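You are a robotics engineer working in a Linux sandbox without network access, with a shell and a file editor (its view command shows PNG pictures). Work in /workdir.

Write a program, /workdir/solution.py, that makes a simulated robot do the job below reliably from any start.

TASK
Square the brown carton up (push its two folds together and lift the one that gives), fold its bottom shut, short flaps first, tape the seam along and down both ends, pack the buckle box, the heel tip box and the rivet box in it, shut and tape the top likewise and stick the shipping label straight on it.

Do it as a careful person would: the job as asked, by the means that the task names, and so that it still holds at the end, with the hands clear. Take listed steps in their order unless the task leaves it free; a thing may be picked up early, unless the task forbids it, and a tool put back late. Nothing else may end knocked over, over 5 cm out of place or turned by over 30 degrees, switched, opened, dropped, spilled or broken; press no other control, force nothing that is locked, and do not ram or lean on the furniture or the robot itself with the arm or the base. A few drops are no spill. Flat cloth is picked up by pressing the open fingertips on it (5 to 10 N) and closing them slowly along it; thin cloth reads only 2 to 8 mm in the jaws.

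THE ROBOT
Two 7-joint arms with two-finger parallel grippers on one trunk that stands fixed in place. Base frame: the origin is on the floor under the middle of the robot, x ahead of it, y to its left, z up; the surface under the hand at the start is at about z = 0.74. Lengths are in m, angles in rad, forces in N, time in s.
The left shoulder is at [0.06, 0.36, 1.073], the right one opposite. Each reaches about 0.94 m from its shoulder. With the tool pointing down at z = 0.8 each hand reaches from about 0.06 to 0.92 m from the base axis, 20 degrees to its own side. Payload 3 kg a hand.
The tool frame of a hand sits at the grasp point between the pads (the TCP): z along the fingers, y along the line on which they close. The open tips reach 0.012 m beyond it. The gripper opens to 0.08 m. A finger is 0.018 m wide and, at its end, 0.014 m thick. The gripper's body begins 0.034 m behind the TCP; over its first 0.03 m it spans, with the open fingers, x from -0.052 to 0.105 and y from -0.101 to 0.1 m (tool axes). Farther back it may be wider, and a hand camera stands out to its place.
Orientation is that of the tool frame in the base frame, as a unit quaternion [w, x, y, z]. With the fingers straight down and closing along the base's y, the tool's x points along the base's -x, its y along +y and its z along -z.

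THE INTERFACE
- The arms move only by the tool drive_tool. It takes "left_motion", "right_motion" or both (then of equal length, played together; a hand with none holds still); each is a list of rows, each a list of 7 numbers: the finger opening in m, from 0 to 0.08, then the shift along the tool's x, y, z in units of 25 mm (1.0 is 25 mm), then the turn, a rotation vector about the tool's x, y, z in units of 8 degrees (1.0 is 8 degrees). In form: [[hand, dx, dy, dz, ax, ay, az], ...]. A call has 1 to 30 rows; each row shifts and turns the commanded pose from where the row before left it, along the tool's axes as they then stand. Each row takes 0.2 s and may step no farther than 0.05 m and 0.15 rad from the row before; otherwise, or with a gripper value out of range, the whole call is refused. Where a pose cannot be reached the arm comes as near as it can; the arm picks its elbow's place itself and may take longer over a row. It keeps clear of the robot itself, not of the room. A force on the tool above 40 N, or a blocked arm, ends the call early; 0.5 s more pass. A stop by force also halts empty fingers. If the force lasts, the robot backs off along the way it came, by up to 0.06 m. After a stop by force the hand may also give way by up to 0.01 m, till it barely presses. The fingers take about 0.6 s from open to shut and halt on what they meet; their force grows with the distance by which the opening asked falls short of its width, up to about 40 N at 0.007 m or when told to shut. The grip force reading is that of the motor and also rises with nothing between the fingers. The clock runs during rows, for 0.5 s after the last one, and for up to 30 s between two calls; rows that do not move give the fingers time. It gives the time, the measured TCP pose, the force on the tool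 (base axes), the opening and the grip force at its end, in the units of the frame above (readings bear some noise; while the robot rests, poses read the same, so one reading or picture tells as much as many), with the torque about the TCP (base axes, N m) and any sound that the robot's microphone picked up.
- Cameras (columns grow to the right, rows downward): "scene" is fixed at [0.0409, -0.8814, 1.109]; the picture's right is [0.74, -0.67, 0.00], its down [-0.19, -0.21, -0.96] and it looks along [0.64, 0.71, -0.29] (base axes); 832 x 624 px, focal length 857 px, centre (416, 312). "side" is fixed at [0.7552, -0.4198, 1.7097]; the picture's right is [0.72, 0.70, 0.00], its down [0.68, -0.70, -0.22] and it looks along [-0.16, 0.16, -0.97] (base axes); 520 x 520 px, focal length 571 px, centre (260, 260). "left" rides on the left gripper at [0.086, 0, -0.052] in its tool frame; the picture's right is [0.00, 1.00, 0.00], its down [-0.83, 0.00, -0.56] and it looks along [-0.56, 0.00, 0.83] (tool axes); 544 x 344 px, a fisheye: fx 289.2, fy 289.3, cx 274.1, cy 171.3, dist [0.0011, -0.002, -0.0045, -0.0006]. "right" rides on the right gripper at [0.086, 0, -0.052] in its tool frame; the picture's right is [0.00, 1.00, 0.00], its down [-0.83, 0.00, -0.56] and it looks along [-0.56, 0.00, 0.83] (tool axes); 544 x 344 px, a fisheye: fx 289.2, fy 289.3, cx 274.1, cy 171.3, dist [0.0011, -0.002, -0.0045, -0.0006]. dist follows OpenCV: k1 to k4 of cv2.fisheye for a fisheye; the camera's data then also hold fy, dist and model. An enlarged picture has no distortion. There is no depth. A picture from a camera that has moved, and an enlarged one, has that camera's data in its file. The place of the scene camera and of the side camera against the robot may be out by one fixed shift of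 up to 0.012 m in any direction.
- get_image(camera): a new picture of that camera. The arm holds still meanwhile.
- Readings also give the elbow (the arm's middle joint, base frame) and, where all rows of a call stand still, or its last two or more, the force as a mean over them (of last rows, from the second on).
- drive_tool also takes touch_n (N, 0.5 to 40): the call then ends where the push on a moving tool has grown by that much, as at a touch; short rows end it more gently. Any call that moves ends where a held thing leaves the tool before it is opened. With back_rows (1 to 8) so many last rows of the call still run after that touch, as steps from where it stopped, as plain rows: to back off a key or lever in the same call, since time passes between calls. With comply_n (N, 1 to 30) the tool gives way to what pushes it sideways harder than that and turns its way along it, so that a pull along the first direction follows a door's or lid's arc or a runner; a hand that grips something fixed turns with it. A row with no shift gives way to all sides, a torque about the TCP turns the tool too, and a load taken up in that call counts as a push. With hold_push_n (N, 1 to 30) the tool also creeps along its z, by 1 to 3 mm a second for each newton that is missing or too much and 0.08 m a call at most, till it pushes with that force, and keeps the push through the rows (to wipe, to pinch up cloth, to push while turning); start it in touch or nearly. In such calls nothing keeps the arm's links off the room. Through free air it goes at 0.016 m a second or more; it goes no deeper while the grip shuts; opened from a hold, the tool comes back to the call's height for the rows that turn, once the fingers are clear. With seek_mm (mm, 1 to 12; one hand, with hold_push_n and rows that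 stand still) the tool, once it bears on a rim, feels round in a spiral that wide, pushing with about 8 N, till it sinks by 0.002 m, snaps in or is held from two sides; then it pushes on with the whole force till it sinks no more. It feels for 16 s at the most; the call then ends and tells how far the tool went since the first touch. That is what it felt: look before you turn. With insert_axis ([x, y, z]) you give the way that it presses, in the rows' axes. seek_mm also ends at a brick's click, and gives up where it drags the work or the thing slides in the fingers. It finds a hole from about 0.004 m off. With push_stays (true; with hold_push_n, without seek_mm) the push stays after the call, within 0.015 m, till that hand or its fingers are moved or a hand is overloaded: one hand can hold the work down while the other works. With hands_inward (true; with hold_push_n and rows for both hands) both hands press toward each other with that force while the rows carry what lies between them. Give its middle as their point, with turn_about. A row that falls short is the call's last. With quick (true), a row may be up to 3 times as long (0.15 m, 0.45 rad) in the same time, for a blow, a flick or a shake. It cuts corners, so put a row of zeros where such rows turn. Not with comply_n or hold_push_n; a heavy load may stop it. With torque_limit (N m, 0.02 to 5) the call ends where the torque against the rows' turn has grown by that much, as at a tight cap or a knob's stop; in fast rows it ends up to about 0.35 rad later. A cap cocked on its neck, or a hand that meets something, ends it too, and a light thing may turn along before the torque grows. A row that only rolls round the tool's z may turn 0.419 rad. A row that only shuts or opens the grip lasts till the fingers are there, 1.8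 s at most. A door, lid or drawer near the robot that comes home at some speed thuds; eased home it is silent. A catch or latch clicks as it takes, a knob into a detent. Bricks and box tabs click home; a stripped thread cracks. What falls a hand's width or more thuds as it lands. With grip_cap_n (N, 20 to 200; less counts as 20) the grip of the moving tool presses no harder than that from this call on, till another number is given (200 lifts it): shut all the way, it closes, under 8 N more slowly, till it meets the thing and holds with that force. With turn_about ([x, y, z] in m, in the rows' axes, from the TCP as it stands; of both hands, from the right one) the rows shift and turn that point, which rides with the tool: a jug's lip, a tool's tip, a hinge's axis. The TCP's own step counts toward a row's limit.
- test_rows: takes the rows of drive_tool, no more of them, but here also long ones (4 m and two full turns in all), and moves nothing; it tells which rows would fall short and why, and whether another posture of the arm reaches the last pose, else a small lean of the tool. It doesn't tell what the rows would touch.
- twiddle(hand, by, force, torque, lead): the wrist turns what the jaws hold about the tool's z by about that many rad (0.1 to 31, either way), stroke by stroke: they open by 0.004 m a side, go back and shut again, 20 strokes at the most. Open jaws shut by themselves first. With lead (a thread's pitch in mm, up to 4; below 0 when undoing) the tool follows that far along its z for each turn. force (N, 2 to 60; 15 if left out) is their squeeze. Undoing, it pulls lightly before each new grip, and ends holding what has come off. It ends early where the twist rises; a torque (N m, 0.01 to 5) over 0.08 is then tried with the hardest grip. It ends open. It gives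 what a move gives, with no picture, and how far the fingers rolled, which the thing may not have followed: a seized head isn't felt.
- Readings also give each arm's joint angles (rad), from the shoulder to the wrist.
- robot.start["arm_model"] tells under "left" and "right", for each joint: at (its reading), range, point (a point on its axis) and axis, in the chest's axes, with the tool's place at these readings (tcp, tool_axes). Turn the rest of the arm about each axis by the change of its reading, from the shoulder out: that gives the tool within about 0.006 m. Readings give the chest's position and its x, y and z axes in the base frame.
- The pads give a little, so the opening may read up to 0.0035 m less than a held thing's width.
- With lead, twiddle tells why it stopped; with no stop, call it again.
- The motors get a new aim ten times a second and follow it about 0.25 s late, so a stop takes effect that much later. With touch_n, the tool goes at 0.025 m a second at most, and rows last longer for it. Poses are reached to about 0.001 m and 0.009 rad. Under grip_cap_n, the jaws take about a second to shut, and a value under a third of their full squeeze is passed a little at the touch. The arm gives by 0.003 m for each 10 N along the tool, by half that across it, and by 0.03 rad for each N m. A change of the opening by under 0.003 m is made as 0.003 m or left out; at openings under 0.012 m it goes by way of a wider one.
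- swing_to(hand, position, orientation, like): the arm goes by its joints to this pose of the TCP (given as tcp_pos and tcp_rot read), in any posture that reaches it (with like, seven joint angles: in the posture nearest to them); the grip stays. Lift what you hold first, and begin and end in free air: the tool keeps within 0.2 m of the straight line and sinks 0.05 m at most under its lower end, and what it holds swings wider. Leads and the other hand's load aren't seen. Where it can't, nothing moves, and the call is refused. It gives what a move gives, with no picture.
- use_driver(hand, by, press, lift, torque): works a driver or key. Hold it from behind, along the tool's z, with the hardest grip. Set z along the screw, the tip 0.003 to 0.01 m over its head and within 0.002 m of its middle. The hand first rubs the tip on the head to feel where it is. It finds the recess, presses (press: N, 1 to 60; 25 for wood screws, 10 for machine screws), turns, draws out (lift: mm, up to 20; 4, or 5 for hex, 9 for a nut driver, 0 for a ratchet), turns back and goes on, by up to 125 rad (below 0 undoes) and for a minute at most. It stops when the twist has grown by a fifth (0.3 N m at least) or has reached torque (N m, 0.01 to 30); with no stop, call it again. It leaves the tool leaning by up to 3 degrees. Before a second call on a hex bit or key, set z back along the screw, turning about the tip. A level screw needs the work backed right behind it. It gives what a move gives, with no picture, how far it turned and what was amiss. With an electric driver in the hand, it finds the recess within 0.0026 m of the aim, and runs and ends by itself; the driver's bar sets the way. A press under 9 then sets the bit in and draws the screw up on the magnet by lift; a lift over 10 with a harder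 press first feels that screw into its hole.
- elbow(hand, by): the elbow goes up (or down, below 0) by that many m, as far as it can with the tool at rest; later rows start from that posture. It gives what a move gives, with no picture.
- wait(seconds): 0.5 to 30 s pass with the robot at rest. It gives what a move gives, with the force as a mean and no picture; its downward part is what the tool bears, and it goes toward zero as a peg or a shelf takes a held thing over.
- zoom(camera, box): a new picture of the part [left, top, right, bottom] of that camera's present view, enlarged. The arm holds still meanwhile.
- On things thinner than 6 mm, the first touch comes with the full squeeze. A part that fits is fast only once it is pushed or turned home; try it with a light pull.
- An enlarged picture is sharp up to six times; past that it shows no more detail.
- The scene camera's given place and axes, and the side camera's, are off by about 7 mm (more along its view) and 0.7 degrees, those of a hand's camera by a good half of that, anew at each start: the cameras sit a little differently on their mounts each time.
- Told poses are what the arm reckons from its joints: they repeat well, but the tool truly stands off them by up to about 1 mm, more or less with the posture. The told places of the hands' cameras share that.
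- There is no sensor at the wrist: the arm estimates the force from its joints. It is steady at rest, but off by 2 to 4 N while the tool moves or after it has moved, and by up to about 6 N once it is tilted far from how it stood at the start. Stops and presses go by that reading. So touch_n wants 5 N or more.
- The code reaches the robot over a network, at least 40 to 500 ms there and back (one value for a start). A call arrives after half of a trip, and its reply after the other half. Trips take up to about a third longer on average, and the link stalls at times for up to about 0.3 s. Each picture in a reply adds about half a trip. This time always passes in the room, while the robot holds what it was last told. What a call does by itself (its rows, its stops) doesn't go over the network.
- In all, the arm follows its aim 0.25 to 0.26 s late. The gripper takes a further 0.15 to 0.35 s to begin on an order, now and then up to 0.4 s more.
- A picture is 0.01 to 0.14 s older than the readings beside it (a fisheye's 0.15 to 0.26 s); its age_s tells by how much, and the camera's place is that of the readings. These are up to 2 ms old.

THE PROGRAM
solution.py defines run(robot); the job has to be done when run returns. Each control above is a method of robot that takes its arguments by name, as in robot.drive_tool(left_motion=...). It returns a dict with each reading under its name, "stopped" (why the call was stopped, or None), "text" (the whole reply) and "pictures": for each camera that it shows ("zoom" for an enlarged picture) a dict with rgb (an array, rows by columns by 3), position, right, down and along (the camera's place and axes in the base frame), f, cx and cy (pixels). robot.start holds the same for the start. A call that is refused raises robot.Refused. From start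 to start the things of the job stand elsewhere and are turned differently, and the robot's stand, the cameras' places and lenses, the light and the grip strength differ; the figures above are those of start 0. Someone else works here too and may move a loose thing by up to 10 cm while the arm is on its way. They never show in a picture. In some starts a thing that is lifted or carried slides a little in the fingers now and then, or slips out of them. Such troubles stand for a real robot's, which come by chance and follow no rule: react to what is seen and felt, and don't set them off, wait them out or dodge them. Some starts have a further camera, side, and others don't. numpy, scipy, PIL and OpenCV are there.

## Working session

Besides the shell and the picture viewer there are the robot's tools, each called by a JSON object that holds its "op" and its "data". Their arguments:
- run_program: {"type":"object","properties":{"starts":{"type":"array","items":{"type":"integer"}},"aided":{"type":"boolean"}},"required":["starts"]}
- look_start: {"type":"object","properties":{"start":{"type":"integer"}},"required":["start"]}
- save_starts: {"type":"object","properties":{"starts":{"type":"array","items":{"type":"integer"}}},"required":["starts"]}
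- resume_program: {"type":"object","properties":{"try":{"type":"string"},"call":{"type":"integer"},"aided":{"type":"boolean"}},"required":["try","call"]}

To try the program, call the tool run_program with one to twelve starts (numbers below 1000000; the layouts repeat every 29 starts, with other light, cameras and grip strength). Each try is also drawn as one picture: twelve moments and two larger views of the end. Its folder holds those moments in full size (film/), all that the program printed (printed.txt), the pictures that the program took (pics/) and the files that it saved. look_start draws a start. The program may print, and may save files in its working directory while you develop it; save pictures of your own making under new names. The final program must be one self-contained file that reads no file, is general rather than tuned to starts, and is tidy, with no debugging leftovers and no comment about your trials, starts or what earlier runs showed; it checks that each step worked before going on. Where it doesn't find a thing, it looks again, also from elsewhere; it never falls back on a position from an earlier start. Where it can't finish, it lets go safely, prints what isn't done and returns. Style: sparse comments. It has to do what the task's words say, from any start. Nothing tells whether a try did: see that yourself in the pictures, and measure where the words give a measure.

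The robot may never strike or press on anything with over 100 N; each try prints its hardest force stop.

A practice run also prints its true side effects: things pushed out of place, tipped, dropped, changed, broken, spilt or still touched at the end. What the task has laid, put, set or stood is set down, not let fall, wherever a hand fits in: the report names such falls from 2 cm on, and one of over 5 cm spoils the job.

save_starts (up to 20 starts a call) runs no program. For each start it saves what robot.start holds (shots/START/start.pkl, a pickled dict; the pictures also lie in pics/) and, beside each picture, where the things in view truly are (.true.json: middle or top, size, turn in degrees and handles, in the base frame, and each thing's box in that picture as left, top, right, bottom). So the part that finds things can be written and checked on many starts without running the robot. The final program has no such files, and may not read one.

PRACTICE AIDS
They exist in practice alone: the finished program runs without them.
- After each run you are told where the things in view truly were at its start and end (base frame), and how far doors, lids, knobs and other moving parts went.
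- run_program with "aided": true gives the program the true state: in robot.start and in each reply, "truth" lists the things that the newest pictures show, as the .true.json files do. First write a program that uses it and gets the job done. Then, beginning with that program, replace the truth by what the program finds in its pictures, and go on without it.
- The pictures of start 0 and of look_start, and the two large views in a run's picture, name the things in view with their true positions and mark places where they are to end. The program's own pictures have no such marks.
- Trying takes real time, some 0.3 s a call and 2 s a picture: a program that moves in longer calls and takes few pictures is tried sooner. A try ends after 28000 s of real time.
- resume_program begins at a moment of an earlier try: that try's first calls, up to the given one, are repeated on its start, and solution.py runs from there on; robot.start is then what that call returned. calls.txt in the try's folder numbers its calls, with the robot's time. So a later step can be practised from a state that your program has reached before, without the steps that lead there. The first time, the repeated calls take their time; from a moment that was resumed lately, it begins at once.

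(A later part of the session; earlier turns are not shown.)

```bash
cd /workdir && cat src/c_things.py src/d_poses.py src/e_job.py
```

```text
# ---------------------------------------------------------------- the things

BOARD, INSET = 0.0035, 0.0025
LONG, SHORT, FLAP = 0.105, 0.075, 0.0765
HINGE = {'long': 0.048, 'short': 0.044}
FLAT = np.array([LONG + SHORT, HINGE['long'] + FLAP])
ON_FLAPS, ON_BOTTOM, ON_END = TABLE + 0.1243, TABLE + 0.0503, TABLE + LONG + BOARD
BOXES = {'buckle box': (0.1, 0.052, 0.036), 'heel tip box': (0.11, 0.048, 0.038), 'rivet box': (0.07, 0.045, 0.032)}
TRAY = (0.24, 0.15, 0.008)
LABEL, LABEL_LEVEL = (0.09, 0.06, 0.0004), TABLE + 0.075
FEEDER = (0.118, 0.12, 0.075)
GUN_LEVEL = TABLE + 0.029
HANDLE, HANDLE_HALF = vec(-0.0908, -0.0176, 0), (0.0627, 0.0105, 0.015)
HUB, ROLLER, GRIP = vec(0.033, 0.009, 0.024), vec(0.1405, -0.0505, 0), vec(-0.047, -0.0176, 0)
ROLLER_RADIUS, ROLLER_PUSH, TAB = 0.012, 5.2, 0.05


def brown(v):
    return np.minimum(ramp(v.warm, 0.04, 0.17), ramp(v.sunny, 0.06, 0.22))


def tan(v):
    return brown(v) * ramp(v.light, -0.75, -0.55)


def red(v):
    return ramp(v.warm, 0.3, 0.55) * ramp(v.sunny, 0.4, 0.25)


def tape(v):
    return ramp(v.sunny, 0.5, 0.7)


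def slate(v):
    return ramp(v.light, -0.45, -0.7) * ramp(np.abs(v.warm) + np.abs(v.sunny), 0.45, 0.3) * ramp(v.warm, 0.16, 0.1)


def paper(v):
    return ramp(v.light, -0.7, -0.35)


def paint(name, v):
    if name == 'buckle box':
        return ramp(v.sunny, -0.08, -0.25) * ramp(v.warm, 0.0, -0.1)
    if name == 'heel tip box':
        return ramp(v.warm, -0.1, -0.3) * ramp(v.sunny, 0.0, 0.12)
    return ramp(v.sunny - v.warm, 0.15, 0.4) * ramp(v.warm, -0.02, 0.06)


def tray_colour(v):
    dark_brown = np.minimum(ramp(v.warm, 0.05, 0.17), ramp(v.light, -0.42, -0.6))
    return np.max([dark_brown] + [0.7 * paint(name, v) for name in BOXES], axis=0)


def box_colour(name, glare):
    return lambda v: np.maximum(paint(name, v), glare * ramp(v.light, 0.05, 0.2))


def carton(opening=90.0, lower=(0, 0, 0, 0), upper=(0, 0, 0, 0)):
    """Walls and flaps about the carton's middle, with its long side along x and its flaps' angles in turn."""
    side = SHORT * heading(opening)
    corners = [-LONG * X - side, LONG * X - side, LONG * X + side, -LONG * X + side]
    solids = []
    for k, kind in enumerate(('long', 'short') * 2):
        a, b = corners[k], corners[(k + 1) % 4]
        along, half = unit(b - a), np.linalg.norm(b - a) / 2
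        out = np.cross(along, Z)
        middle = (a + b + out * BOARD) / 2
        solids.append(block(middle, (half, BOARD / 2, HINGE[kind]), np.column_stack([along, out, Z])))
        for up, angle in ((-Z, lower[k]), (Z, upper[k])):
            flap = up * cos(angle) - out * sin(angle)
            solids.append(block(middle + up * HINGE[kind] + flap * FLAP / 2, (half - INSET, FLAP / 2, BOARD / 2),
                                np.column_stack([along, flap, np.cross(along, flap)])))
    return solids


def tube(values):
    """The carton lying on a long wall: x, y and yaw of its middle, and how far it is opened."""
    x, y, yaw, opening = values
    return placed(carton(opening), vec(x, y, TABLE + BOARD + SHORT * sin(opening)), rot(Z, yaw) @ rot(X, 90))


def flat(values):
    return tube([*values, 2.0])


def standing(level, lower=0):
    """The carton with its middle at a level: x, y, yaw, shear, and the angles of its upper flaps."""
    def shape(values):
        return placed(carton(values[3], [lower] * 4, values[4:]), at(values, level), rot(Z, values[2]))
    return shape


def on_end(values):
    """The carton with its bottom shut, standing on a short wall: x, y and the direction that its bottom faces."""
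    return placed(carton(upper=[90] * 4), at(values, ON_END), rot(Z, values[2]) @ rot(Y, 90))


def slab(size, base):
    def shape(values):
        return [block(vec(*values[:2], base + size[2] / 2), np.array(size) / 2, rot(Z, values[2]))]
    return shape


def gun(values):
    """The tape gun's red handle and hub as it lies on the table."""
    hub = np.array([HUB + 0.0365 * heading(a) for a in range(0, 360, 20)])
    return placed([block(HANDLE, HANDLE_HALF), hub], vec(*values[:2], GUN_LEVEL), rot(Z, values[2]))


def rim(place, half, offset=(0, 0)):
    """Points round a rectangle on the table."""
    line = np.linspace(-1, 1, 15)
    square = [(a, b) for a in line for b in (-1, 1)] + [(b, a) for a in line for b in (-1, 1)]
    return place[:2] + (np.array(square) * half[:2] + offset) @ rot(Z, place[2])[:2, :2].T


def gun_rim(place):
    return np.vstack([rim(place, (0.05, 0.05), HUB[:2]), rim(place, HANDLE_HALF, HANDLE[:2]),
                      rim(place, (0.03, 0.015), (0.123, -0.045))])


def room(points, place, half):
    """The least distance of points from a rectangle; below zero if some lie in it."""
    out = np.abs((points - place[:2]) @ rot(Z, place[2])[:2, :2]) - half
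    return np.where(out.min(1) > 0, np.linalg.norm(out, axis=1), out.max(1)).min()


# ---------------------------------------------------------------- hand poses at the carton

class Carton:
    """Where the standing carton is: its middle, the directions along and across it, and its flaps' angles."""

    def __init__(self, values, level):
        self.middle = at(values, level)
        self.yaw = values[2]
        self.along, self.across = heading(self.yaw), heading(self.yaw + 90)
        self.long_flaps, self.short_flaps = values[4::2], values[5::2]

    def point(self, along=0.0, across=0.0, up=0.0):
        return self.middle + self.along * along + self.across * across + Z * up

    def hinge(self, kind, out):
        return self.middle + out * ((SHORT if kind == 'long' else LONG) + BOARD / 2) + Z * HINGE[kind]


def edge_on(point, out, lean, w, camera=1, step=0.048):
    """Both fingertips' edges at a point of a face that looks outward; the camera outward, or inward."""
    R = tool(-Z * cos(lean) - out * sin(lean), out * camera)
    return Pose(point - R @ vec(-0.009 * camera, 0, TIP), R, w, step)


def flap_axes(out, angle):
    return Z * cos(angle) - out * sin(angle), out * cos(angle) + Z * sin(angle)


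def on_short_flap(box, out, angle, gap=0.0):
    """Shut fingers bearing on the outer face of a short flap that is folded in by an angle."""
    flap, face = flap_axes(out, angle)
    lean = np.interp(angle, [100, 150], [45, 30])
    fingers = -Z * cos(lean) - out * sin(lean)
    R = tool(fingers, box.across)
    side = R[:, 1] * np.sign(R[:, 1] @ out)
    bulge = max(-(fingers * TIP + side * 0.014) @ face, -(fingers * TIP - side * 0.014) @ face,
                -(side * 0.026 - fingers * 0.022) @ face)
    radius = np.interp(angle, [60, 100], [0.055, 0.04])
    return Pose(box.hinge('short', out) + flap * radius + face * (0.002 + bulge + gap) + box.across * 0.025, R, 0.0)


def on_long_flap(box, out, angle, gap=0.0):
    flap, face = flap_axes(out, angle)
    pose = edge_on(box.hinge('long', out) + flap * 0.062 + face * (0.002 + gap), out, 45, 0.04)
    return pose._replace(p=pose.p + face * 0.018 * max(0, -pose.R[:, 0] @ face))


def on_both_long_flaps(box, angle, press=0.0):
    """A fingertip on each long flap, near the robot's end of the seam."""
    opening = np.clip(2 * (SHORT + BOARD / 2 - 0.06 * sin(angle)), 0, 0.08)
    return Pose(box.point(-0.06, 0, HINGE['long'] + 0.06 * cos(angle) + 0.002 + TIP - press), tool(-Z, -box.along), opening)


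def carried(hold, point, to, turn, step=0.03):
    """The pose that takes a point held from a pose to another place, turned."""
    return Pose(to + turn @ (hold.p - point), turn @ hold.R, None, step, hold.R.T @ (point - hold.p))


def on_long_wall(box, hand, point, roll, gap):
    """A level hand with both fingertips on a long wall, across from a point within the carton."""
    out = box.across * SIDE[hand]
    return Pose(point + out * (SHORT + BOARD + TIP + gap), rot(box.across, roll) @ tool(-out, Z), 0.04)


def gun_grip(place):
    return Pose(at(place, GUN_LEVEL) + rot(Z, place[2]) @ GRIP, rot(Z, place[2]) @ DOWN, 0.06)


def roller_on(box, point, tilt, normal=Z, force=0.0, step=0.005):
    """The gun with its handle tilted up from the seam and its roller pushed on a point, allowing for its give."""
    nose = box.along * cos(tilt) - Z * sin(tilt)
    axes = np.column_stack([nose, np.cross(nose, box.across), -box.across])
    arm = axes @ (ROLLER - GRIP)
    give = 0.00185 * normal - 0.0015 * unit(arm) * (unit(arm) @ normal)
    return Pose(point + normal * ROLLER_RADIUS - give * force - arm, axes @ DOWN, None, step, DOWN @ (ROLLER - GRIP))


def label_grip(tip, ahead, pitch, w=None, step=0.048):
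    R = tool(ahead * cos(pitch) - Z * sin(pitch), np.cross(Z, ahead))
    return Pose(tip - R[:, 2] * TIP, R, w, step)


# ---------------------------------------------------------------- the job

class Job:
    def __init__(self, robot):
        self.robot = robot
        self.arms = Arms(robot)
        self.eyes = {hand: Eye() for hand in SIDE}
        self.level, self.lower, self.flaps = ON_FLAPS, 0, (0, 0)
        self.gun_home = None
        self.has_gun = False

    # ---- looking

    def view(self, hand, held=()):
        picture = self.robot.get_image(camera=hand)['pictures'][hand]
        return View(picture, self.eyes[hand], self.arms.width(hand), held)

    def look(self, **poses):
        self.arms.move(**{hand: [pose._replace(w=0.08), Pose()] for hand, pose in poses.items()})
        return [self.view(hand) for hand in poses]

    def look_from_sides(self, target, azimuth=70, distance=0.35, pitch=50, hands=SIDE):
        self.rise(max(0.96, target[2] + 0.16), *hands)
        return self.look(**{h: kept_aside(h, view_of(h, target, distance, -SIDE[h] * azimuth, pitch), target[1])
                            for h in hands})

    def rise(self, height, *hands):
        low = [h for h in hands or SIDE if self.arms.aim[h].p[2] < height - 0.01]
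        if low:
            self.arms.move(**{h: Pose(at(self.arms.aim[h].p, height)) for h in low})

    def parked(self, hand, aside=0.33):
        return Pose(vec(0.47, max(self.place[1], -0.25) + aside * SIDE[hand], 1.08), rot(Z, -45 * SIDE[hand]) @ DOWN)

    def survey(self):
        """Finds the table's edge and the things on it."""
        places = {'left': 0.1, 'right': -0.42}
        views = self.look(**{h: view_pose(vec(0.38, y, 1.2), 0, 70) for h, y in places.items()})
        self.edge = self.table_edge(views)
        for ahead, aside in ((0.07, 0), (0.11, 0.08), (0.03, -0.08)):
            views += self.look(**{h: view_pose(vec(self.edge + ahead, y + aside, 1.2), 0, 58) for h, y in places.items()})
            middle = vec(self.edge + 0.2, -0.25, 0)
            guess = search(views, flat, tan, middle, 0.24, range(-180, 0, 10), 0.02)
            lying = calibrate(views, flat, brown, guess)
            tray = locate(views[::2], slab(TRAY, TABLE), tray_colour, middle + 0.35 * Y, 0.24, range(0, 180, 10))
            feeder = locate(views[::2], slab(FEEDER, TABLE), slate, tray.values + 0.17 * X, 0.22, range(-45, 45, 10))
            tape_gun = locate(views[1::2], gun, red, middle - 0.35 * Y, 0.24, range(-180, 180, 10))
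            if min(lying.match, tray.match, feeder.match, tape_gun.match) > 0.35:
                break
        else:
            raise Trouble('not all things of the job were found')
        self.place, self.tray, self.feeder, self.gun = lying.values, tray.values, feeder.values, tape_gun.values
        self.fixtures = np.vstack([rim(self.tray, np.array(TRAY) / 2), rim(self.feeder, (0.075, 0.06), (-0.015, 0))])

    @staticmethod
    def table_edge(views):
        xs = np.arange(0.2, 0.6, 0.002)
        found = []
        for view in views:
            for y in view.place()[0][1] + np.arange(-0.2, 0.2, 0.01):
                uv = view.pixels(np.column_stack([xs, xs * 0 + y, xs * 0 + TABLE]))
                lit = (sample(view.light, uv) > -0.45) & view.shows(uv)
                lit = np.convolve(lit, np.ones(5), 'same') > 4.5
                if lit.any():
                    found.append(xs[np.argmax(lit) - 2])
        return np.median(found)

    def spot(self, deep, wide, overhang=0.0):
        """The place best reached by both arms that has this much free room to the front and to the sides."""
        place = vec(max(0.525, self.edge + deep - overhang), -0.17, 0)
        while room(self.fixtures, place, (deep, wide)) < 0:
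            place[1] -= 0.005
        return place

    def taping_spot(self):
        """Far enough from the right shoulder for the gun to go down the near end, yet clear of what stands behind."""
        tightest = SHOULDER['right'] + vec(0.236, 0.207, 0)
        place = self.spot(0.2, 0.095, 0.085)
        while span(place, tightest) < 0.274:
            place += X * 0.002 if place[0] < self.edge + 0.25 else -Y * 0.002
        while room(self.fixtures, place, (0.2, 0.095)) < 0:
            place[1] -= 0.005
        return place

    # ---- taking and leaving things

    def find(self, name, hand, near, shape, colour, yaws):
        """Seeks a loose thing with one hand's camera, from several sides if need be."""
        self.rise(0.98, hand)
        for azimuth, distance, reach in ((0, 0.33, 0.16), (-40, 0.38, 0.22), (40, 0.38, 0.22), (0, 0.48, 0.36)):
            azimuth += bearing(at(near, 0) - SHOULDER[hand]) / 2
            views = self.look(**{hand: view_of(hand, at(near, TABLE + 0.03), distance, azimuth, 62)})
            found = locate(views, shape, colour, near, reach, yaws)
            if found.match > 0.55:
                return found.values
        raise Trouble(f'the {name} was not found')

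    def pick(self, name, hand, near, shape, colour, yaws, grip_of, force, width):
        """Looks at a thing from just above till it is seen to lie there, lifts it, and returns where it lay."""
        arms = self.arms
        place = self.find(name, hand, near, shape, colour, yaws)
        for _ in range(6):
            grip = grip_of(place)
            found = fit(self.look(**{hand: grip._replace(p=grip.p + Z * 0.13)}), shape, colour, place, (0.02, 0.02, 10), WIDE)
            if found.match < 0.55:
                place = self.find(name, hand, place, shape, colour, yaws)
                continue
            place, grip = found.values, grip_of(found.values)
            arms.one(hand, grip._replace(p=grip.p + Z * 0.03))
            if not arms.one(hand, grip._replace(step=0.005), touch_n=9) and abs(arms.pinch(hand, force) - width) < 0.005:
                with suppress(Slipped):
                    arms.one(hand, Pose(grip.p + Z * 0.03, step=0.008))
                    return place
            arms.one(hand, Pose(w=0.08))
            self.rise(0.9, hand)
        raise Trouble(f'the {name} could not be gripped')

    def take_gun(self):
        self.gun = self.pick('tape gun', 'right', self.gun, gun, red, range(-180, 180, 10), gun_grip, 200, 0.022)
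        self.has_gun = True
        if self.gun_home is None:
            self.gun_home = self.gun

    def put_gun(self, place, height):
        arms = self.arms
        grip = gun_grip(place)._replace(w=None)
        arms.one('right', grip._replace(p=grip.p + Z * height, step=0.03), Pose(grip.p + Z * 0.02, step=0.025))
        arms.one('right', grip._replace(step=0.004), touch_n=12)
        arms.one('right', Pose(w=0.06))
        self.gun, self.has_gun = place, False
        self.rise(0.98, 'right')
```

```bash
cd /workdir && cat src/f_square.py
```

```text
    # ---- squaring up

    def find_tube(self, expected):
        """Finds the carton while it lies, flat or opened, with its yaw such that it opens by its right fold."""
        for azimuth, distance in ((55, 0.4), (25, 0.45), (85, 0.42)):
            views = self.look_from_sides(at(self.place, TABLE + 0.03), azimuth, distance, 55)
            fits = []
            for opening in sorted((2, 30, 60, 90), key=lambda angle: abs(angle - expected)):
                guess = search(views, tube, brown, vec(*self.place, opening), 0.14,
                               self.place[2] + np.arange(-40, 41, 10), 0.02)
                fits.append(fit(views, tube, brown, guess, (0.05, 0.05, 20, 1 if opening == 2 else 20), WIDE))
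                if fits[-1].match > 0.8:
                    break
            best = max(fits, key=lambda f: f.match)
            if best.match > 0.5:
                self.place = best.values[:3].copy()
                if best.values[3] < 12:
                    self.place[2] = max(self.place[2] + vec(0, 180), key=lambda yaw: self.slits(views, yaw))
                self.place[2] = wrap(self.place[2] + 90) - 90
                return best.values[3]
        raise Trouble('the carton was not found')

    def slits(self, views, yaw):
        """How dark it is where the slits between the flat's upper flaps would be at a yaw."""
        across = np.concatenate([np.linspace(0.06, 0.11, 8), -np.linspace(0.06, 0.11, 8)])
        grid = np.array([[[u, v, 0] for u in np.linspace(-0.04, -0.02, 21)] for v in across])
        points = at(self.place, TABLE + 0.0125) + grid @ rot(Z, yaw).T
        lights = [sample(view.light, view.pixels(points)) for view in views]
        return sum(np.median(np.median(light, axis=1) - light.min(1)) for light in lights)

    def drag_flat(self, goal):
        """Presses the right fingertips on the flat's middle and slides it to a place, clear of the other things."""
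        start = self.place
        goal = vec(*goal[:2], start[2] + np.clip(goal[2] - start[2], -100, 100))
        things = np.vstack([self.fixtures, gun_rim(self.gun)])
        nudges = sorted((vec(x, y, 0) for x in np.arange(-0.04, 0.041, 0.005) for y in np.arange(-0.04, 0.041, 0.005)),
                        key=np.linalg.norm)
        height = TABLE + 0.008 + TIP
        first = rot(Z, (start[2] - goal[2]) / 2) @ DOWN
        way = []
        for f in np.linspace(0, 1, 13)[1:]:
            place = start + (goal - start) * vec(min(1, 2 * f), min(1, 2 * f), f)
            place += max(nudges, key=lambda nudge: min(room(things, place + nudge, FLAT), 0.011))
            way.append(Pose(at(place, height), rot(Z, place[2] - start[2]) @ first, step=0.012))
        self.arms.move(left=self.parked('left'), right=Pose(at(start, 0.95), first, 0.08))
        self.arms.one('right', Pose(at(start, height + 0.02)), Pose(at(start, height), step=0.006))
        self.arms.one('right', *way, Pose(way[-1].p + Z * 0.02, step=0.01))
        self.place = goal

    def lay_flat_ready(self):
        """Brings the flat to where both folds can be reached, moving the gun aside if it is in the way."""
        goal = self.spot(FLAT[1] + 0.012, FLAT[0] + 0.047, 0.02) - 90 * Z
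        aside = self.gun.copy()
        while room(gun_rim(aside), goal, FLAT + (0.09, -0.01)) < 0:
            aside[1] -= 0.01
        if span(aside, self.gun) > 0:
            self.take_gun()
            self.put_gun(aside - Y * 0.01, 0.03)
            self.find_tube(0)
        for _ in range(6):
            if span(self.place, goal) < 0.012 and abs(self.place[2] - goal[2]) < 4:
                return
            self.drag_flat(goal)
            self.find_tube(0)
        raise Trouble('the flat carton would not slide into place')

    def calibrate_eyes(self):
        for _ in range(3):
            target = at(self.place, TABLE)
            views = [view for azimuth in (25, 115, 70) for view in self.look_from_sides(target, azimuth, 0.36, 56)]
            found = calibrate(views, flat, brown, self.place)
            if found.match > 0.8:
                self.place = found.values
                return
            self.find_tube(0)
        raise Trouble('the views of the carton do not agree')

    def open_tube(self, start):
        """Pushes the two folds together and lifts the right one; the base slides away from the things on the left."""
        arms, right = self.arms, heading(self.place[2])
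        left_fold = at(self.place, TABLE) - right * (LONG + SHORT * cos(start))

        def folds(angle, push, lift=0.0, step=0.005):
            base = left_fold + right * 1.6 * SHORT * (cos(start) - cos(angle))
            lean = np.clip(angle - 45, 5, 33)
            upper = base + right * 2 * (LONG + SHORT * cos(angle)) + Z * (BOARD + 2 * SHORT * sin(angle) + lift)
            return {'left': edge_on(base + right * push + Z * (0.0014 + 0.018 * sin(lean)), -right, lean, 0.04, 1, step),
                    'right': edge_on(upper - right * push, right, 15, 0.04, -1, step)}

        apart = folds(start, -0.008, 0 if start < 12 else -0.002)
        arms.both(lambda h: [apart[h]._replace(p=apart[h].p + Z * up, step=step)
                             for up, step in ((0.2, 0.048), (0.02, 0.048), (0, 0.006), (0, 0.006))])
        sag = {hand: arms.lag(hand)[2] * Z for hand in SIDE}

        def follow(pairs):
            arms.both(lambda h: [pair[h]._replace(p=pair[h].p + sag[h]) for pair in pairs])

        if start < 12:
            follow([folds(start, push, lift, 0.002) for push, lift in ((-0.004, 0), (0.007, 0.001), (0.012, 0.004), (0.013, 0.01))]
                   + [folds(12, 0.01), folds(20, 0.007)])
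            if (arms.force('right') - arms.force('left')) @ right / 2 < 5:
                raise Trouble('the folds were missed')
        else:
            follow([folds(start, 0.003, -0.002, 0.003)])
        follow([folds(angle, np.interp(angle, (30, 60), (0.005, 0.003)), np.interp(angle, (65, 80), (0, -0.005)))
                for angle in steps(max(start, 20), max(start, 79) + 1, 10)])
        arms.bear(16, right=-Z)
        self.place[:2] = (left_fold + right * (1.6 * SHORT * (cos(start) - cos(80)) + LONG + 0.002))[:2]
        self.overfold()

    def overfold(self):
        """Leans the opened carton well past square, so that it springs back to square."""
        arms, right = self.arms, heading(self.place[2])
        base = at(self.place, TABLE + BOARD) + right * LONG

        def at_fold(angle, press):
            return edge_on(base + (2 * SHORT - press) * (right * cos(angle) + Z * sin(angle)), right, 15, 0.04, -1, 0.008)

        press = (at_fold(80, 0).p - arms.aim['right'].p)[2]
        arms.move(left=[arms.shifted('left', Z * 0.01 - right * 0.012, step=0.005), arms.shifted('left', Z * 0.2 - right * 0.1)],
                  right=[at_fold(84, press), at_fold(90, press)])
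        arms.one('right', *(at_fold(a, np.interp(a, (100, 130), (press, 0.001))) for a in steps(90, 133, 7)))
        arms.wait(8)
        arms.one('right', *(at_fold(a, -0.004) for a in (120, 105, 90, 75)))
        arms.one('right', arms.shifted('right', Z * 0.05 + right * 0.03))

    def square_up(self):
        opening = self.find_tube(0)
        calibrated = False
        for _ in range(5):
            if opening > 80:
                return
            if opening < 12:
                self.lay_flat_ready()
                if not calibrated:
                    self.calibrate_eyes()
                    calibrated = True
            self.attempt(self.open_tube, 2 if opening < 12 else opening)
            opening = self.find_tube(90)
        raise Trouble('the carton would not open')

    # ---- turning the carton

    def push_tube(self, by):
        arms, right = self.arms, heading(self.place[2])
        wall = at(self.place, TABLE + 0.13) + right * (LONG + BOARD)
        arms.move(left=self.parked('left'), right=edge_on(wall + right * 0.025 + Z * 0.1, right, 10, 0.06))
        arms.one('right', edge_on(wall + right * 0.025, right, 10, 0.06), edge_on(wall - right * by, right, 10, 0.06, step=0.012))
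        arms.one('right', arms.shifted('right', right * 0.02))
        self.place[:2] -= right[:2] * by

    def upend(self, hold, middle, turns, goal):
        """Pinches a flap of the lying carton with the left hand, lifts it, turns it and stands it at a goal."""
        arms, back = self.arms, hold.R[:, 2] * -0.04
        arms.move(left=Pose(hold.p + back + Y * 0.15 + Z * 0.13, tool(-back, Z), 0.04), right=self.parked('right', 0.4))
        arms.one('left', hold._replace(p=hold.p + back + Z * 0.09), Pose(hold.p + back), hold._replace(step=0.012))
        if arms.pinch('left', 30) < 0.001:
            raise Trouble('the flap was missed')
        high = max(goal[2] + 0.09, 0.93)
        arms.one('left', carried(hold, middle, at(middle, high), np.eye(3), 0.015),
                 *(carried(hold, middle, at(goal, high), turn) for turn in turns),
                 carried(hold, middle, goal + Z * 0.012, turns[-1], 0.02))
        self.place = vec(*goal[:2], 90)
        arms.one('left', carried(hold, middle, goal - Z * 0.002, turns[-1], 0.004), touch_n=8)
        arms.one('left', Pose(w=0.03))

    def stand_up(self):
        """Lifts the opened carton by the upper flap of its bottom and stands it on the other end."""
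        goal = at(self.spot(0.09, 0.125), ON_FLAPS)
        opening = self.find_tube(90)
        if self.place[1] < goal[1] - 0.05:
            self.push_tube(goal[1] - 0.02 - self.place[1])
            opening = self.find_tube(90)
        right, ahead = heading(self.place[2]), heading(self.place[2] + 90)
        middle = at(self.place, TABLE + BOARD + SHORT * sin(opening))
        hold = Pose(middle - ahead * 0.1 + right * SHORT * cos(opening) + Z * (SHORT * sin(opening) + BOARD / 2),
                    tool(ahead, right), 0.04)
        upright = tool(-Z, Y) @ hold.R.T
        self.upend(hold, middle, [rot(Z, -90) @ upright, upright], goal)

    def tip_onto_end(self, box):
        """Clamps the carton between both hands and stands it on its far short wall, its open top to the robot."""
        arms = self.arms
        start = box.point(-0.065, 0, 0.02)
        goal = at(self.spot(0.13, 0.1, 0.04), ON_END + 0.065) + box.along * 0.02

        def clamp(point, roll, gap, step=0.048):
            return lambda hand: on_long_wall(box, hand, point, roll, gap)._replace(step=step)

        arms.both(clamp(start + Z * 0.14, -45, 0.06))
        arms.both(lambda hand: [clamp(start + Z * 0.05, -45, 0.025)(hand), clamp(start, -45, 0.025)(hand),
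                                clamp(start, -45, -0.002, 0.005)(hand)])
        arms.bear(9, **{hand: -box.across * side for hand, side in SIDE.items()})
        gap = (arms.aim['left'].p - arms.aim['right'].p) @ box.across / 2 - (SHORT + BOARD + TIP)
        arms.both(lambda hand: [clamp(start + Z * 0.02, -45, gap, 0.006)(hand), clamp(at(start, 0.96), -45, gap, 0.015)(hand),
                                clamp(at(goal, 0.98), 45, gap, 0.008)(hand), clamp(goal + Z * 0.012, 45, gap, 0.015)(hand),
                                clamp(goal, 45, gap, 0.004)(hand), clamp(goal, 45, 0.025, 0.006)(hand),
                                clamp(goal + Z * 0.12, 45, 0.06)(hand)])
        self.place = vec(*(goal - box.along * 0.02)[:2], box.yaw)

    def stand_upright(self):
        views = self.look_from_sides(at(self.place, ON_END), 70, 0.4, 45)
        self.place = locate(views, on_end, brown, self.place, 0.12, self.place[2] + np.arange(-30, 31, 10), 0.02).values
        middle, ahead = at(self.place, ON_END), heading(self.place[2])
        hold = Pose(middle - ahead * 0.096 + Z * (LONG + BOARD / 2), tool(ahead, np.cross(Z, ahead)), 0.04)
        self.upend(hold, middle, [DOWN @ hold.R.T], at(self.spot(0.13, 0.195, 0.04), ON_BOTTOM))

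    def turn_over(self):
        self.tip_onto_end(self.find_carton())
        self.stand_upright()
        self.level, self.lower, self.flaps = ON_BOTTOM, 90, (0, 0)
```

```bash
cd /workdir && cat src/g_shut.py src/h_pack.py dev/log.py; cat tools/t.sh tools/x.sh tools/vl.py tools/mont.py tools/v.sh
```

```text
    # ---- folding

    def fit_carton(self, views):
        """Fits the standing carton, first as it should be, then anywhere near and with its flaps at other stages."""
        shape = standing(self.level, self.lower)
        spread = (0.05, 0.05, 20, 2, 10, 10, 10, 10)
        fits = [fit(views, shape, brown, vec(*self.place, 90, *self.flaps * 2), spread, WIDE)]
        for flaps in (self.flaps, (0, 0), (0, 65), (40, 85), (90, 90)):
            if max(f.match for f in fits) > 0.75:
                break
            guess = search(views, shape, brown, vec(*self.place, 90, *flaps * 2), 0.14, np.arange(-45, 135, 10), 0.02)
            fits.append(fit(views, shape, brown, guess, spread, WIDE))
        return max(fits, key=lambda f: f.match)

    def find_carton(self, hands=SIDE):
        for azimuth, distance in ((70, 0.36), (35, 0.42), (100, 0.4)):
            self.views = self.look_from_sides(at(self.place, self.level + 0.02), azimuth, distance, hands=hands)
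            found = self.fit_carton(self.views)
            if found.match > 0.6:
                self.place = found.values[:3]
                return Carton(found.values, self.level)
        raise Trouble('the carton was not found')

    def turn_carton(self, box, goal):
        """Slides the carton to a place and turns it on the way, by one of its long flaps."""
        arms = self.arms
        out, angle = -box.across, box.long_flaps[0]
        hold = Pose(box.hinge('long', out) + Z * 0.053 - out * 0.03 * sin(angle), tool(-Z, -box.along), 0.03 + 0.05 * abs(sin(angle)))
        arms.move(left=self.parked('left'), right=hold._replace(p=hold.p + Z * 0.09))
        arms.one('right', hold._replace(step=0.02))
        if arms.pinch('right', 200) < 0.001:
            raise Trouble('the flap was missed')
        turn = goal[2] - box.yaw
        way = [(box.middle, 0), (goal, turn)]
        if abs(turn) > 30:
            roomy = self.spot(0.14, 0.14, 0.03)
            way[1:1] = [(roomy, turn * 0.3), (roomy, turn * 0.7)]
        arms.one('right', *(carried(hold, box.middle, at(place, self.level + 0.002), rot(Z, by), 0.007) for place, by in way))
        arms.one('right', Pose(w=0.03))
        self.place = goal

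    def fold_short_flaps(self, box):
        """Both hands fold the short flaps well past level, so that they spring back less."""
        arms = self.arms
        outs = {hand: box.along * side for hand, side in SIDE.items()}

        def way(hand, angles):
            return [on_short_flap(box, outs[hand], angle) for angle in angles]

        def near(hand):
            pose = on_short_flap(box, outs[hand], 0, 0.04)
            return [pose._replace(p=pose.p + Z * 0.08), on_short_flap(box, outs[hand], 0, 0.015)]

        arms.both(near)
        arms.both(lambda hand: way(hand, steps(-10, 115, 4.3)))
        self.flaps = (0, 65)
        arms.wait(8)
        arms.both(lambda hand: way(hand, steps(115, 50, 6)))
        arms.both(lambda hand: arms.shifted(hand, Z * 0.08 + outs[hand] * 0.1))

    def fold_long_flaps(self, box):
        """The right hand keeps the short flaps down till the left has the first long flap over them."""
        arms = self.arms
        along, across = box.along, box.across
        hinge = box.hinge('long', across)
        hold = Pose(hinge + Z * 0.055 - along * 0.097, tool(along, Z), 0.03)
        press = Pose(box.point(0, -0.04, HINGE['short'] + 0.011), tool(-Z, -across), 0.08)

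        def rolled(angle):
            return carried(hold, hinge, hinge, rot(along, angle), 0.004)

        arms.move(left=[hold._replace(p=hold.p - along * 0.04 + across * 0.05 + Z * 0.12), Pose(hold.p - along * 0.04)],
                  right=press._replace(p=press.p + Z * 0.13))
        arms.one('right', Pose(press.p + Z * 0.045), press._replace(step=0.006))
        arms.one('left', hold._replace(step=0.01))
        if arms.pinch('left', 40) < 0.001:
            raise Trouble('the flap was missed')
        arms.one('left', rolled(40))
        arms.one('right', Pose(press.p + Z * 0.04, step=0.01), Pose(press.p + Z * 0.13))
        arms.one('left', rolled(68))
        near = on_long_flap(box, -across, 0, 0.04)
        arms.one('right', near._replace(p=near.p + Z * 0.08), on_long_flap(box, -across, 0, 0.015),
                 *(on_long_flap(box, -across, angle) for angle in steps(-10, 90, 3)))
        self.flaps = (40, 85)
        arms.wait(3)
        arms.one('right', *(on_long_flap(box, -across, angle) for angle in steps(90, 40, 5)))
        arms.one('right', arms.shifted('right', Z * 0.1 - across * 0.15))
        arms.one('left', rolled(40), Pose(w=0.025), Pose(), Pose())
        arms.one('left', arms.shifted('left', flap_axes(across, 40)[0] * 0.04 - along * 0.01, step=0.01))
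        arms.one('left', arms.shifted('left', Z * 0.1))

    def fold_flaps(self):
        """Does whatever the carton still needs till its long flaps lean over the short ones."""
        for _ in range(10):
            box = self.find_carton()
            if min(box.long_flaps) > 28:
                return box
            if min(box.short_flaps) > 45:
                step, goal = self.fold_long_flaps, self.taping_spot()
                ready = span(self.place, goal) < 0.01
            else:
                step, goal = self.fold_short_flaps, self.spot(0.09, 0.125) + 90 * Z
                ready = span(self.place, goal) < 0.1
            if ready and abs(box.yaw - goal[2]) < 8:
                self.attempt(step, box)
            else:
                self.attempt(self.turn_carton, box, goal)
        raise Trouble('the flaps would not fold')

    # ---- taping

    def hold_shut(self, box):
        arms = self.arms
        first = on_both_long_flaps(box, 30)
        arms.move(left=first._replace(p=first.p + Z * 0.1), right=self.parked('right'))
        arms.one('left', first._replace(p=first.p + Z * 0.02), *(on_both_long_flaps(box, a) for a in steps(30, 90, 5)),
                 on_both_long_flaps(box, 90, 0.006)._replace(step=0.003))
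        arms.bear(12, left=-Z)

    def roller(self):
        p, R = self.arms.pose('right')
        return p + R @ DOWN @ (ROLLER - GRIP)

    def roll_onto_wall(self, box, point, tilt, normal):
        """Pushes the roller on an end wall till the wrist's torque tells the taping force; returns where the wall is."""
        arms = self.arms
        free = arms.torque('right')
        lever = np.cross(self.roller() - arms.pose('right')[0], normal)
        point = point + normal * 0.003
        for _ in range(8):
            arms.one('right', roller_on(box, point, tilt, normal, ROLLER_PUSH, 0.004))
            missing = ROLLER_PUSH - (arms.torque('right') - free) @ lever / (lever @ lever)
            if abs(missing) < 0.5:
                return point
            point = point - normal * 0.0015 * min(missing, 2.5)
        raise Trouble('the roller did not meet the carton')

    def tape_seam(self, box):
        """Rolls the tape up the far end, along the seam and down the near end, and tips the gun to cut it."""
        arms, along, across = self.arms, box.along, box.across
        top = HINGE['long'] + BOARD / 2
        far = box.point(LONG + BOARD, 0, top)
        clear = far + along * 0.012 - Z * TAB
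        self.rise(1.0, 'right')
        arms.one('right', *(roller_on(box, point, 92, along, step=0.03)
                            for point in (clear + Z * 0.1 - across * 0.15, clear + Z * 0.1, clear)), Pose())
        sag = clear + along * ROLLER_RADIUS - self.roller()
        far = self.roll_onto_wall(box, far + sag - Z * TAB, 92, along) + Z * TAB
        arms.one('right', *(roller_on(box, far, 92, along * cos(a) + Z * sin(a), force)
                            for a, force in ((0, ROLLER_PUSH), (30, ROLLER_PUSH), (60, 6), (90, 9))),
                 roller_on(box, far - along * 0.02, 96, Z, 10))
        far[2] = (self.roller() + sag)[2] - ROLLER_RADIUS
        near = far - along * 2 * (LONG + BOARD)
        arms.one('right', roller_on(box, far - along * 0.065, 100, Z, 8))
        arms.one('left', arms.shifted('left', Z * 0.03, step=0.01), arms.shifted('left', Z * 0.08 + across * 0.2))
        arms.one('right', roller_on(box, near + along * 0.09, 75, Z, 8), roller_on(box, near + along * 0.022, 42, Z, 6.5))
        press = Pose(box.point(0.055, 0.05, top + 0.011), tool(-Z * cos(20) - across * sin(20), across), 0.05)
        arms.one('left', press._replace(p=press.p + Z * 0.05 + across * 0.12), Pose(press.p + Z * 0.02), press._replace(step=0.005))
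        arms.bear(12, left=-Z)
        arms.one('right', roller_on(box, near, 42, Z, 6.5), roller_on(box, near, 42, unit(Z - along), 1),
                 roller_on(box, near - along * 0.003, 42, -along), roller_on(box, near - along * 0.003 - Z * 0.007, 42, -along))
        near = self.roll_onto_wall(box, near - Z * 0.007, 42, -along) + Z * 0.007
        end = near - Z * TAB
        arms.one('right', roller_on(box, end, 42, -along, ROLLER_PUSH), roller_on(box, end, 62, -along, 3.5, 0.003), Pose())
        self.flaps = (90, 90)
        arms.one('right', roller_on(box, end - along * 0.022, 62, -along, step=0.008),
                 roller_on(box, end - along * 0.022 + Z * 0.015 - across * 0.15, 62, -along, step=0.02))
        arms.one('left', arms.shifted('left', Z * 0.03, step=0.01), arms.shifted('left', Z * 0.11 + across * 0.12))
        arms.one('right', roller_on(box, far - along * 0.16 + Z * 0.02 - across * 0.25, 62, step=0.025))

    def tape_shut(self):
        box = self.fold_flaps()
        self.hold_shut(box)
        self.take_gun()
        self.tape_seam(box)
        self.put_gun(self.gun_home, 0.2)
        self.find_carton()
        self.look_from_sides(at(self.place, self.level), 30, 0.3, 40)
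        self.look_from_sides(at(self.place, self.level), 120, 0.3, 45)

    # ---- packing

    def box_shape(self, size):
        def shape(values):
            on_tray = room(np.array([values[:2]]), self.tray, np.array(TRAY[:2]) / 2) < 0
            return slab(size, TABLE + TRAY[2] * on_tray)(values)
        return shape

    def box_grip(self, hand, size, place):
        """Grips a box across its top, the camera on the side that suits the wrist, leaning clear of the feeder."""
        middle = bearing(at(place, 0) - SHOULDER[hand]) - 20 * SIDE[hand]
        R = rot(Z, middle + wrap(place[2] - middle, 180)) @ DOWN
        p = at(place, self.box_shape(size)(place)[0][:, 2].max() - 0.003)
        if room(rim(self.feeder, (0.075, 0.06), (-0.015, 0)), vec(*place[:2], place[2]), (0.021, 0.102)) < 0.012:
            toward = R[:, 1] * np.sign(R[:, 1] @ (at(self.feeder, 0) - p))
            R, p = rot(np.cross(toward, Z), 7) @ R, at(p, max(p[2], LABEL_LEVEL - 0.035))
        return Pose(p, R, min(size[1] + 0.03, 0.08))

    def release_pose(self, hand, box, offset):
        """As low in the carton as the hand goes between the flaps, leaning toward the shoulder where reach asks it."""
        for lean in range(0, 31, 3):
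            R = rot(box.across, lean * SIDE[hand]) @ tool(-Z, box.across)
            pose = Pose(box.point(offset, 0, HINGE['long'] + FLAP - 0.029 + 0.075 * sin(lean)), R)
            if stretch(hand, pose._replace(p=pose.p + Z * 0.09)) < REACH:
                break
        return pose

    def put_in(self, name, offset):
        arms, size = self.arms, BOXES[name]
        hand = 'left' if self.place[1] > -0.25 else 'right'
        idle = 'right' if hand == 'left' else 'left'
        self.rise(1.0)
        arms.one(idle, self.parked(idle, 0.4 if idle == 'right' else 0.7))
        self.pick(name, hand, self.tray, self.box_shape(size), box_colour(name, 0.7), range(0, 180, 10),
                  lambda place: self.box_grip(hand, size, place), 20, size[1])
        arms.one(hand, Pose(at(arms.aim[hand].p, 0.99), step=0.03))
        box = Carton(vec(*self.place, 90, 0, 0, 0, 0), self.level)
        low = self.release_pose(hand, box, offset)
        arms.one(hand, low._replace(p=low.p + Z * 0.1, step=0.03), Pose())
        found = self.fit_carton([self.view(hand, [block(Z * size[2] / 2, np.array(size) / 2 + 0.008)])])
        arms.one(hand, low._replace(step=0.015))
        arms.one(hand, Pose(w=arms.width(hand) + 0.008))
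        arms.one(hand, Pose(low.p + Z * 0.1))

    def pack(self):
        self.find_carton()
        for name, offset in zip(BOXES, (0.0, 0.056, -0.056)):
            self.put_in(name, offset)
            self.look(**{h: view_of(h, at(self.place, TABLE), 0.36, 0, 85) for h in SIDE if span(self.arms.aim[h].p, self.place) < 0.1})

    # ---- labelling

    def find_label(self):
        shape = slab(LABEL, LABEL_LEVEL)
        near = self.feeder - heading(self.feeder[2]) * 0.038
        self.rise(0.98, 'left')
        for azimuth, distance in ((0, 0.22), (-25, 0.26), (25, 0.26)):
            views = self.look(left=view_of('left', at(near, LABEL_LEVEL), distance, near[2] + azimuth, 50))
            found = locate(views, shape, paper, near, 0.04, near[2] + np.arange(-15, 16, 5), 0.005)
            if found.match > 0.5:
                return found.values
        return None

    def take_label(self, place):
        arms, ahead = self.arms, heading(place[2])
        tip = at(place, LABEL_LEVEL) - ahead * (LABEL[0] / 2 - 0.01)
        arms.one('left', label_grip(tip - ahead * 0.04 + Z * 0.1, ahead, 40, 0.03), label_grip(tip - ahead * 0.04, ahead, 40),
                 label_grip(tip, ahead, 40, step=0.008))
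        arms.pinch('left', 20)
        arms.one('left', label_grip(tip - ahead * 0.01 + Z * 0.02, ahead, 40, step=0.005),
                 label_grip(tip - ahead * 0.05 + Z * 0.15, ahead, 40, step=0.015))

    def lay_label(self, box):
        """Sets the label's free end on the left long flap, lowers the rest along it and presses it down."""
        arms, along = self.arms, box.along
        end = box.point(LABEL[0] / 2, 0.039, HINGE['long'] + BOARD / 2)

        def held(angle, up=0.0, step=0.004):
            tip = end + (LABEL[0] - 0.011) * (Z * sin(angle) - along * cos(angle)) + Z * up
            return label_grip(tip, along, np.interp(angle, (10, 46), (52, 40)), step=step)

        arms.one('left', held(46, 0.06, 0.025), held(46, 0.006, 0.01), held(46, -0.001, 0.002), *map(held, steps(46, 10, 3)))
        arms.one('left', Pose(w=0.012))
        arms.one('left', arms.shifted('left', Z * 0.012 - along * 0.025, step=0.004), arms.shifted('left', Z * 0.07 - along * 0.05))
        middle = end - along * LABEL[0] / 2
        R = tool(-Z * cos(15) - box.across * sin(15), box.across)
        for opening in (0.025, 0.06):
            arms.one('left', Pose(middle + Z * 0.04, R, opening), Pose(middle + Z * 0.0125, step=0.006))
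            arms.bear(9, left=-Z)
            arms.one('left', Pose(middle + Z * 0.04, step=0.01))

    def stick_label(self):
        self.arms.one('right', self.parked('right'))
        place = self.find_label()
        self.take_label(place)
        self.lay_label(self.find_carton(['right']))
        self.find_carton()

    # ---- going through it

    def attempt(self, step, *arguments):
        """Runs a step whose outcome is looked at next; if it goes wrong, the hands let go first."""
        try:
            step(*arguments)
        except Trouble as trouble:
            print('once more:', trouble)
            self.let_go()

    def let_go(self):
        arms = self.arms
        arms.both(lambda hand: Pose(w=min(arms.width(hand) + 0.02, 0.08)))
        self.rise(1.05)

    def stages(self):
        return [self.survey, self.square_up, self.stand_up, self.fold_flaps, self.tape_shut, self.turn_over, self.pack,
                self.fold_flaps, self.tape_shut, self.stick_label]


# ---- dev only
import pickle, sys, base64, traceback, time
np.set_printoptions(precision=4, suppress=True, linewidth=250)
TRACE = open('trace.txt', 'w', buffering=1)
LOG = []
def _f(v, k=3): return '(' + ' '.join(f'{x:.{k}f}' for x in v) + ')'
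def _state(T):
    s = ''
    c = T.get('brown carton')
    if c: s += f" C{_f(c['centre'])} y{c['yaw']:.0f} t{c['tilt']}"
    for n in ('right wall', 'left wall'):
        if 'brown carton ' + n in T: s += f" w{T['brown carton ' + n]['now']:.0f}"; break
    for e in ('bottom', 'top'):
        s += ' ' + e[0].upper() + ':' + ','.join(f"{T[k]['now']:.0f}" if k in T else '' for n in ('left', 'right', 'front', 'back') for k in [f'brown carton {n} {e} flap'])
    return s
class Spy:
    def __init__(s, robot, n): s.r = robot; s.n = n; s.start = robot.start; s.truth = {}
    def __getattr__(s, name):
        def call(**k):
            fr = sys._getframe(1); names = []
            while fr and len(names) < 1:
                if fr.f_code.co_name not in ('play', 'move', 'one', 'both', 'wait', 'pinch', 'view', 'look', '<listcomp>', 'look_from_sides', '_view', '<lambda>', 'follow', '<dictcomp>'): names.append(f'{fr.f_code.co_name}:{fr.f_lineno}')
                fr = fr.f_back
            r = getattr(s.r, name)(**k); s.n += 1
            T = s.truth = {t['name']: t for t in r.get('truth', [])}
            line = f"{s.n} {r.get('clock', 0):.0f}s {names[0]} {name[:5]}"
            for h in SIDE:
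                if h + '_tcp_pos' in r and (h + '_motion' in k or name == 'wait' or np.linalg.norm(r[h + '_contact_force']) > 5):
                    line += f" {h[0].upper()}{_f(r[h + '_tcp_pos'])} F{_f(r[h + '_contact_force'], 0)} w{r[h + '_width'] * 1000:.1f}" + (f" T{r['right_ft_torque'][1]:.2f}" if h == 'right' and JOB.has_gun else '')
            if name != 'get_image': line += _state(T)
            if r.get("stopped"): line += " STOP " + r["stopped"].replace("stopped in row", "row").replace("the force on the tool passed its limit at", "").replace("(the readings are from after the stop)", "")[:70]
            if 'short' in r.get('text', '')[:400] and name == 'drive_tool': line += '\n   TEXT ' + r['text'][:400].replace('\n', ' ').split('clock')[0] + str([r.get(h + '_joint angles') for h in SIDE if h + '_motion' in k])
            if r.get('sound'): line += ' SOUND ' + str(r['sound'])
            if name != "get_image": TRACE.write(line + "\n")
            if name == 'get_image':
                LOG.append(dict(n=s.n, hand=k['camera'], where=names[0], truth=T, mount=JOB.eyes[k['camera']].mount.copy(), cast=JOB.eyes[k['camera']].cast, w=JOB.arms.width(k['camera'])))
                pickle.dump(LOG, open('log.pkl', 'wb'))
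            return r
        return call
def _watch(name):
    f = globals()[name]
    def g(*a, **k):
        r = f(*a, **k); c = sys._getframe(1).f_code.co_name
        if c not in ('calibrate',):
            if c == 'locate': c = sys._getframe(3).f_code.co_name
            TRACE.write(f'   {name} {c} {_f(r.values[:2], 4)} {_f(r.values[2:], 1)} m{r.match:.2f}' + (' ' + ' '.join(_f(e.mount * 1000, 1) for e in JOB.eyes.values()) if name == 'calibrate' else '') + '\n')
        return r
    globals()[name] = g
_watch('fit'); _watch('calibrate')
_locate = locate
def locate(*a, **k): return _locate(*a, **k)
def run(robot):
    global JOB
    first, n = 0, 0
    if RESUME: first, n, state, aim = pickle.loads(base64.b64decode(RESUME))
    spy = Spy(robot, n); JOB = job = Job(spy)
    if RESUME:
        for h, (m, c) in state.pop('eyes').items(): job.eyes[h].mount, job.eyes[h].cast = m, c
        job.__dict__.update(state); job.arms.aim = {h: Pose(*a) for h, a in aim.items()}
    for k, stage in enumerate(job.stages()):
        stage = stage[-1] if isinstance(stage, tuple) else stage
        if k < first: continue
        state = {a: v for a, v in job.__dict__.items() if a not in ('robot', 'arms', 'eyes', 'views')}
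        state['eyes'] = {h: (e.mount, e.cast) for h, e in job.eyes.items()}
        pickle.dump((k, spy.n, state, {h: tuple(a) for h, a in job.arms.aim.items()}), open(f'state_{k:02d}.pkl', 'wb'))
        TRACE.write(f'== {k} {stage.__name__} after call {spy.n}\n')
        if k > LAST: break
        try: stage()
        except Exception as e:
            tb = traceback.extract_tb(e.__traceback__)
            msg = f'FAILED {k} {stage.__name__}: {e!r} at ' + ' '.join(f'{t.name}:{t.lineno}' for t in tb[1:])
            print(msg); TRACE.write(msg + '\n'); break
#!/bin/bash
# t.sh run [from stage] : trace without the fits
R=$(ls -d /workdir/runs/$1* | head -1)
awk -v k="${2:-0}" '/^== /{on=($2>=k)} on' $R/trace.txt | grep -v "${X:-zzzz}" | sed 's/ drive//; s/(0\./(./g; s/ 0\./ ./g; s/-0\./-./g; s/-0\([ ,)]\)/0\1/g' | cut -c1-${W:-170}
#!/bin/bash
# x.sh file : src + an ad hoc run()
cd /workdir; cat src/*.py $1 > solution.py; python3 -m py_compile solution.py
# exec this: final-style sources + helpers for offline vision tests
import glob,json,pickle,sys,os,time
from PIL import Image
for f in sorted(glob.glob('/workdir/src/[a-c]_*.py')): exec(open(f).read())
np.set_printoptions(precision=4, suppress=True, linewidth=200)
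sys.path.insert(0,'/workdir/tools')
from mont import mont
def loadpic(f):
    f=f.replace('.png','').replace('.json',''); c=json.load(open(f+'.json'))
    c['rgb']=np.array(Image.open(f+'.png').convert('RGB')); return c
def truth(s):
    T={}
    for f in glob.glob(f'/workdir/shots/{s}/pics/*.true.json'):
        for t in json.load(open(f))['things']: T[t['name']]=t
    return T
def loadlog(d):
    L=pickle.load(open(d+'/log.pkl','rb'))
    for e in L: e['cam']['rgb']=np.array(Image.open(d+'/'+e['file']).convert('RGB'))
    return L
def draw(v,items,tint=None):
    im=v.rgb.copy() if tint is None else np.repeat(tint(v)[...,None]*255,3,2)
    im[~v.seen]*=0.5; im=im.clip(0,255).astype(np.uint8).copy()
    for solids,col in items:
        e,s,n=v.outline(solids,3)
        for u in s:
            if 0<u[0]<FRAME[0] and 0<u[1]<FRAME[1]: im[int(u[1]),int(u[0])]=col
    return im
def flat_truth(T):
    c=T['brown carton']; return vec(*(np.array(c['centre'])+heading(c['yaw'])*0.075)[:2],c['yaw'])
import sys
from PIL import Image, ImageDraw
def mont(files,out,cols,w=None,labels=None):
    ims=[Image.open(f).convert('RGB') if isinstance(f,str) else Image.fromarray(f) for f in files]
    if w: ims=[i.resize((w,int(i.height*w/i.width)),Image.LANCZOS) for i in ims]
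    W=max(i.width for i in ims);H=max(i.height for i in ims)
    rows=(len(ims)+cols-1)//cols
    M=Image.new('RGB',(W*cols,H*rows))
    d=ImageDraw.Draw(M)
    for k,i in enumerate(ims):
        M.paste(i,((k%cols)*W,(k//cols)*H))
        t=labels[k] if labels else (files[k][-28:] if isinstance(files[k],str) else str(k))
        d.rectangle([(k%cols)*W,(k//cols)*H,(k%cols)*W+6*len(t)+4,(k//cols)*H+12],fill='black')
        d.text(((k%cols)*W+2,(k//cols)*H),t,fill='yellow')
    M.save(out)
if __name__=='__main__':
    mont(sys.argv[4:],sys.argv[1],int(sys.argv[2]),int(sys.argv[3]))
#!/bin/bash
# v.sh cols width [run] : montage of all pictures the last run took itself
R=${3:-$(ls -d /workdir/runs/* | sort -V | tail -1)}
python3 /workdir/tools/mont.py /workdir/v/m.png $1 $2 $(ls $R/pics/*.png | grep -v /000_ | ${SEL:-cat})
```

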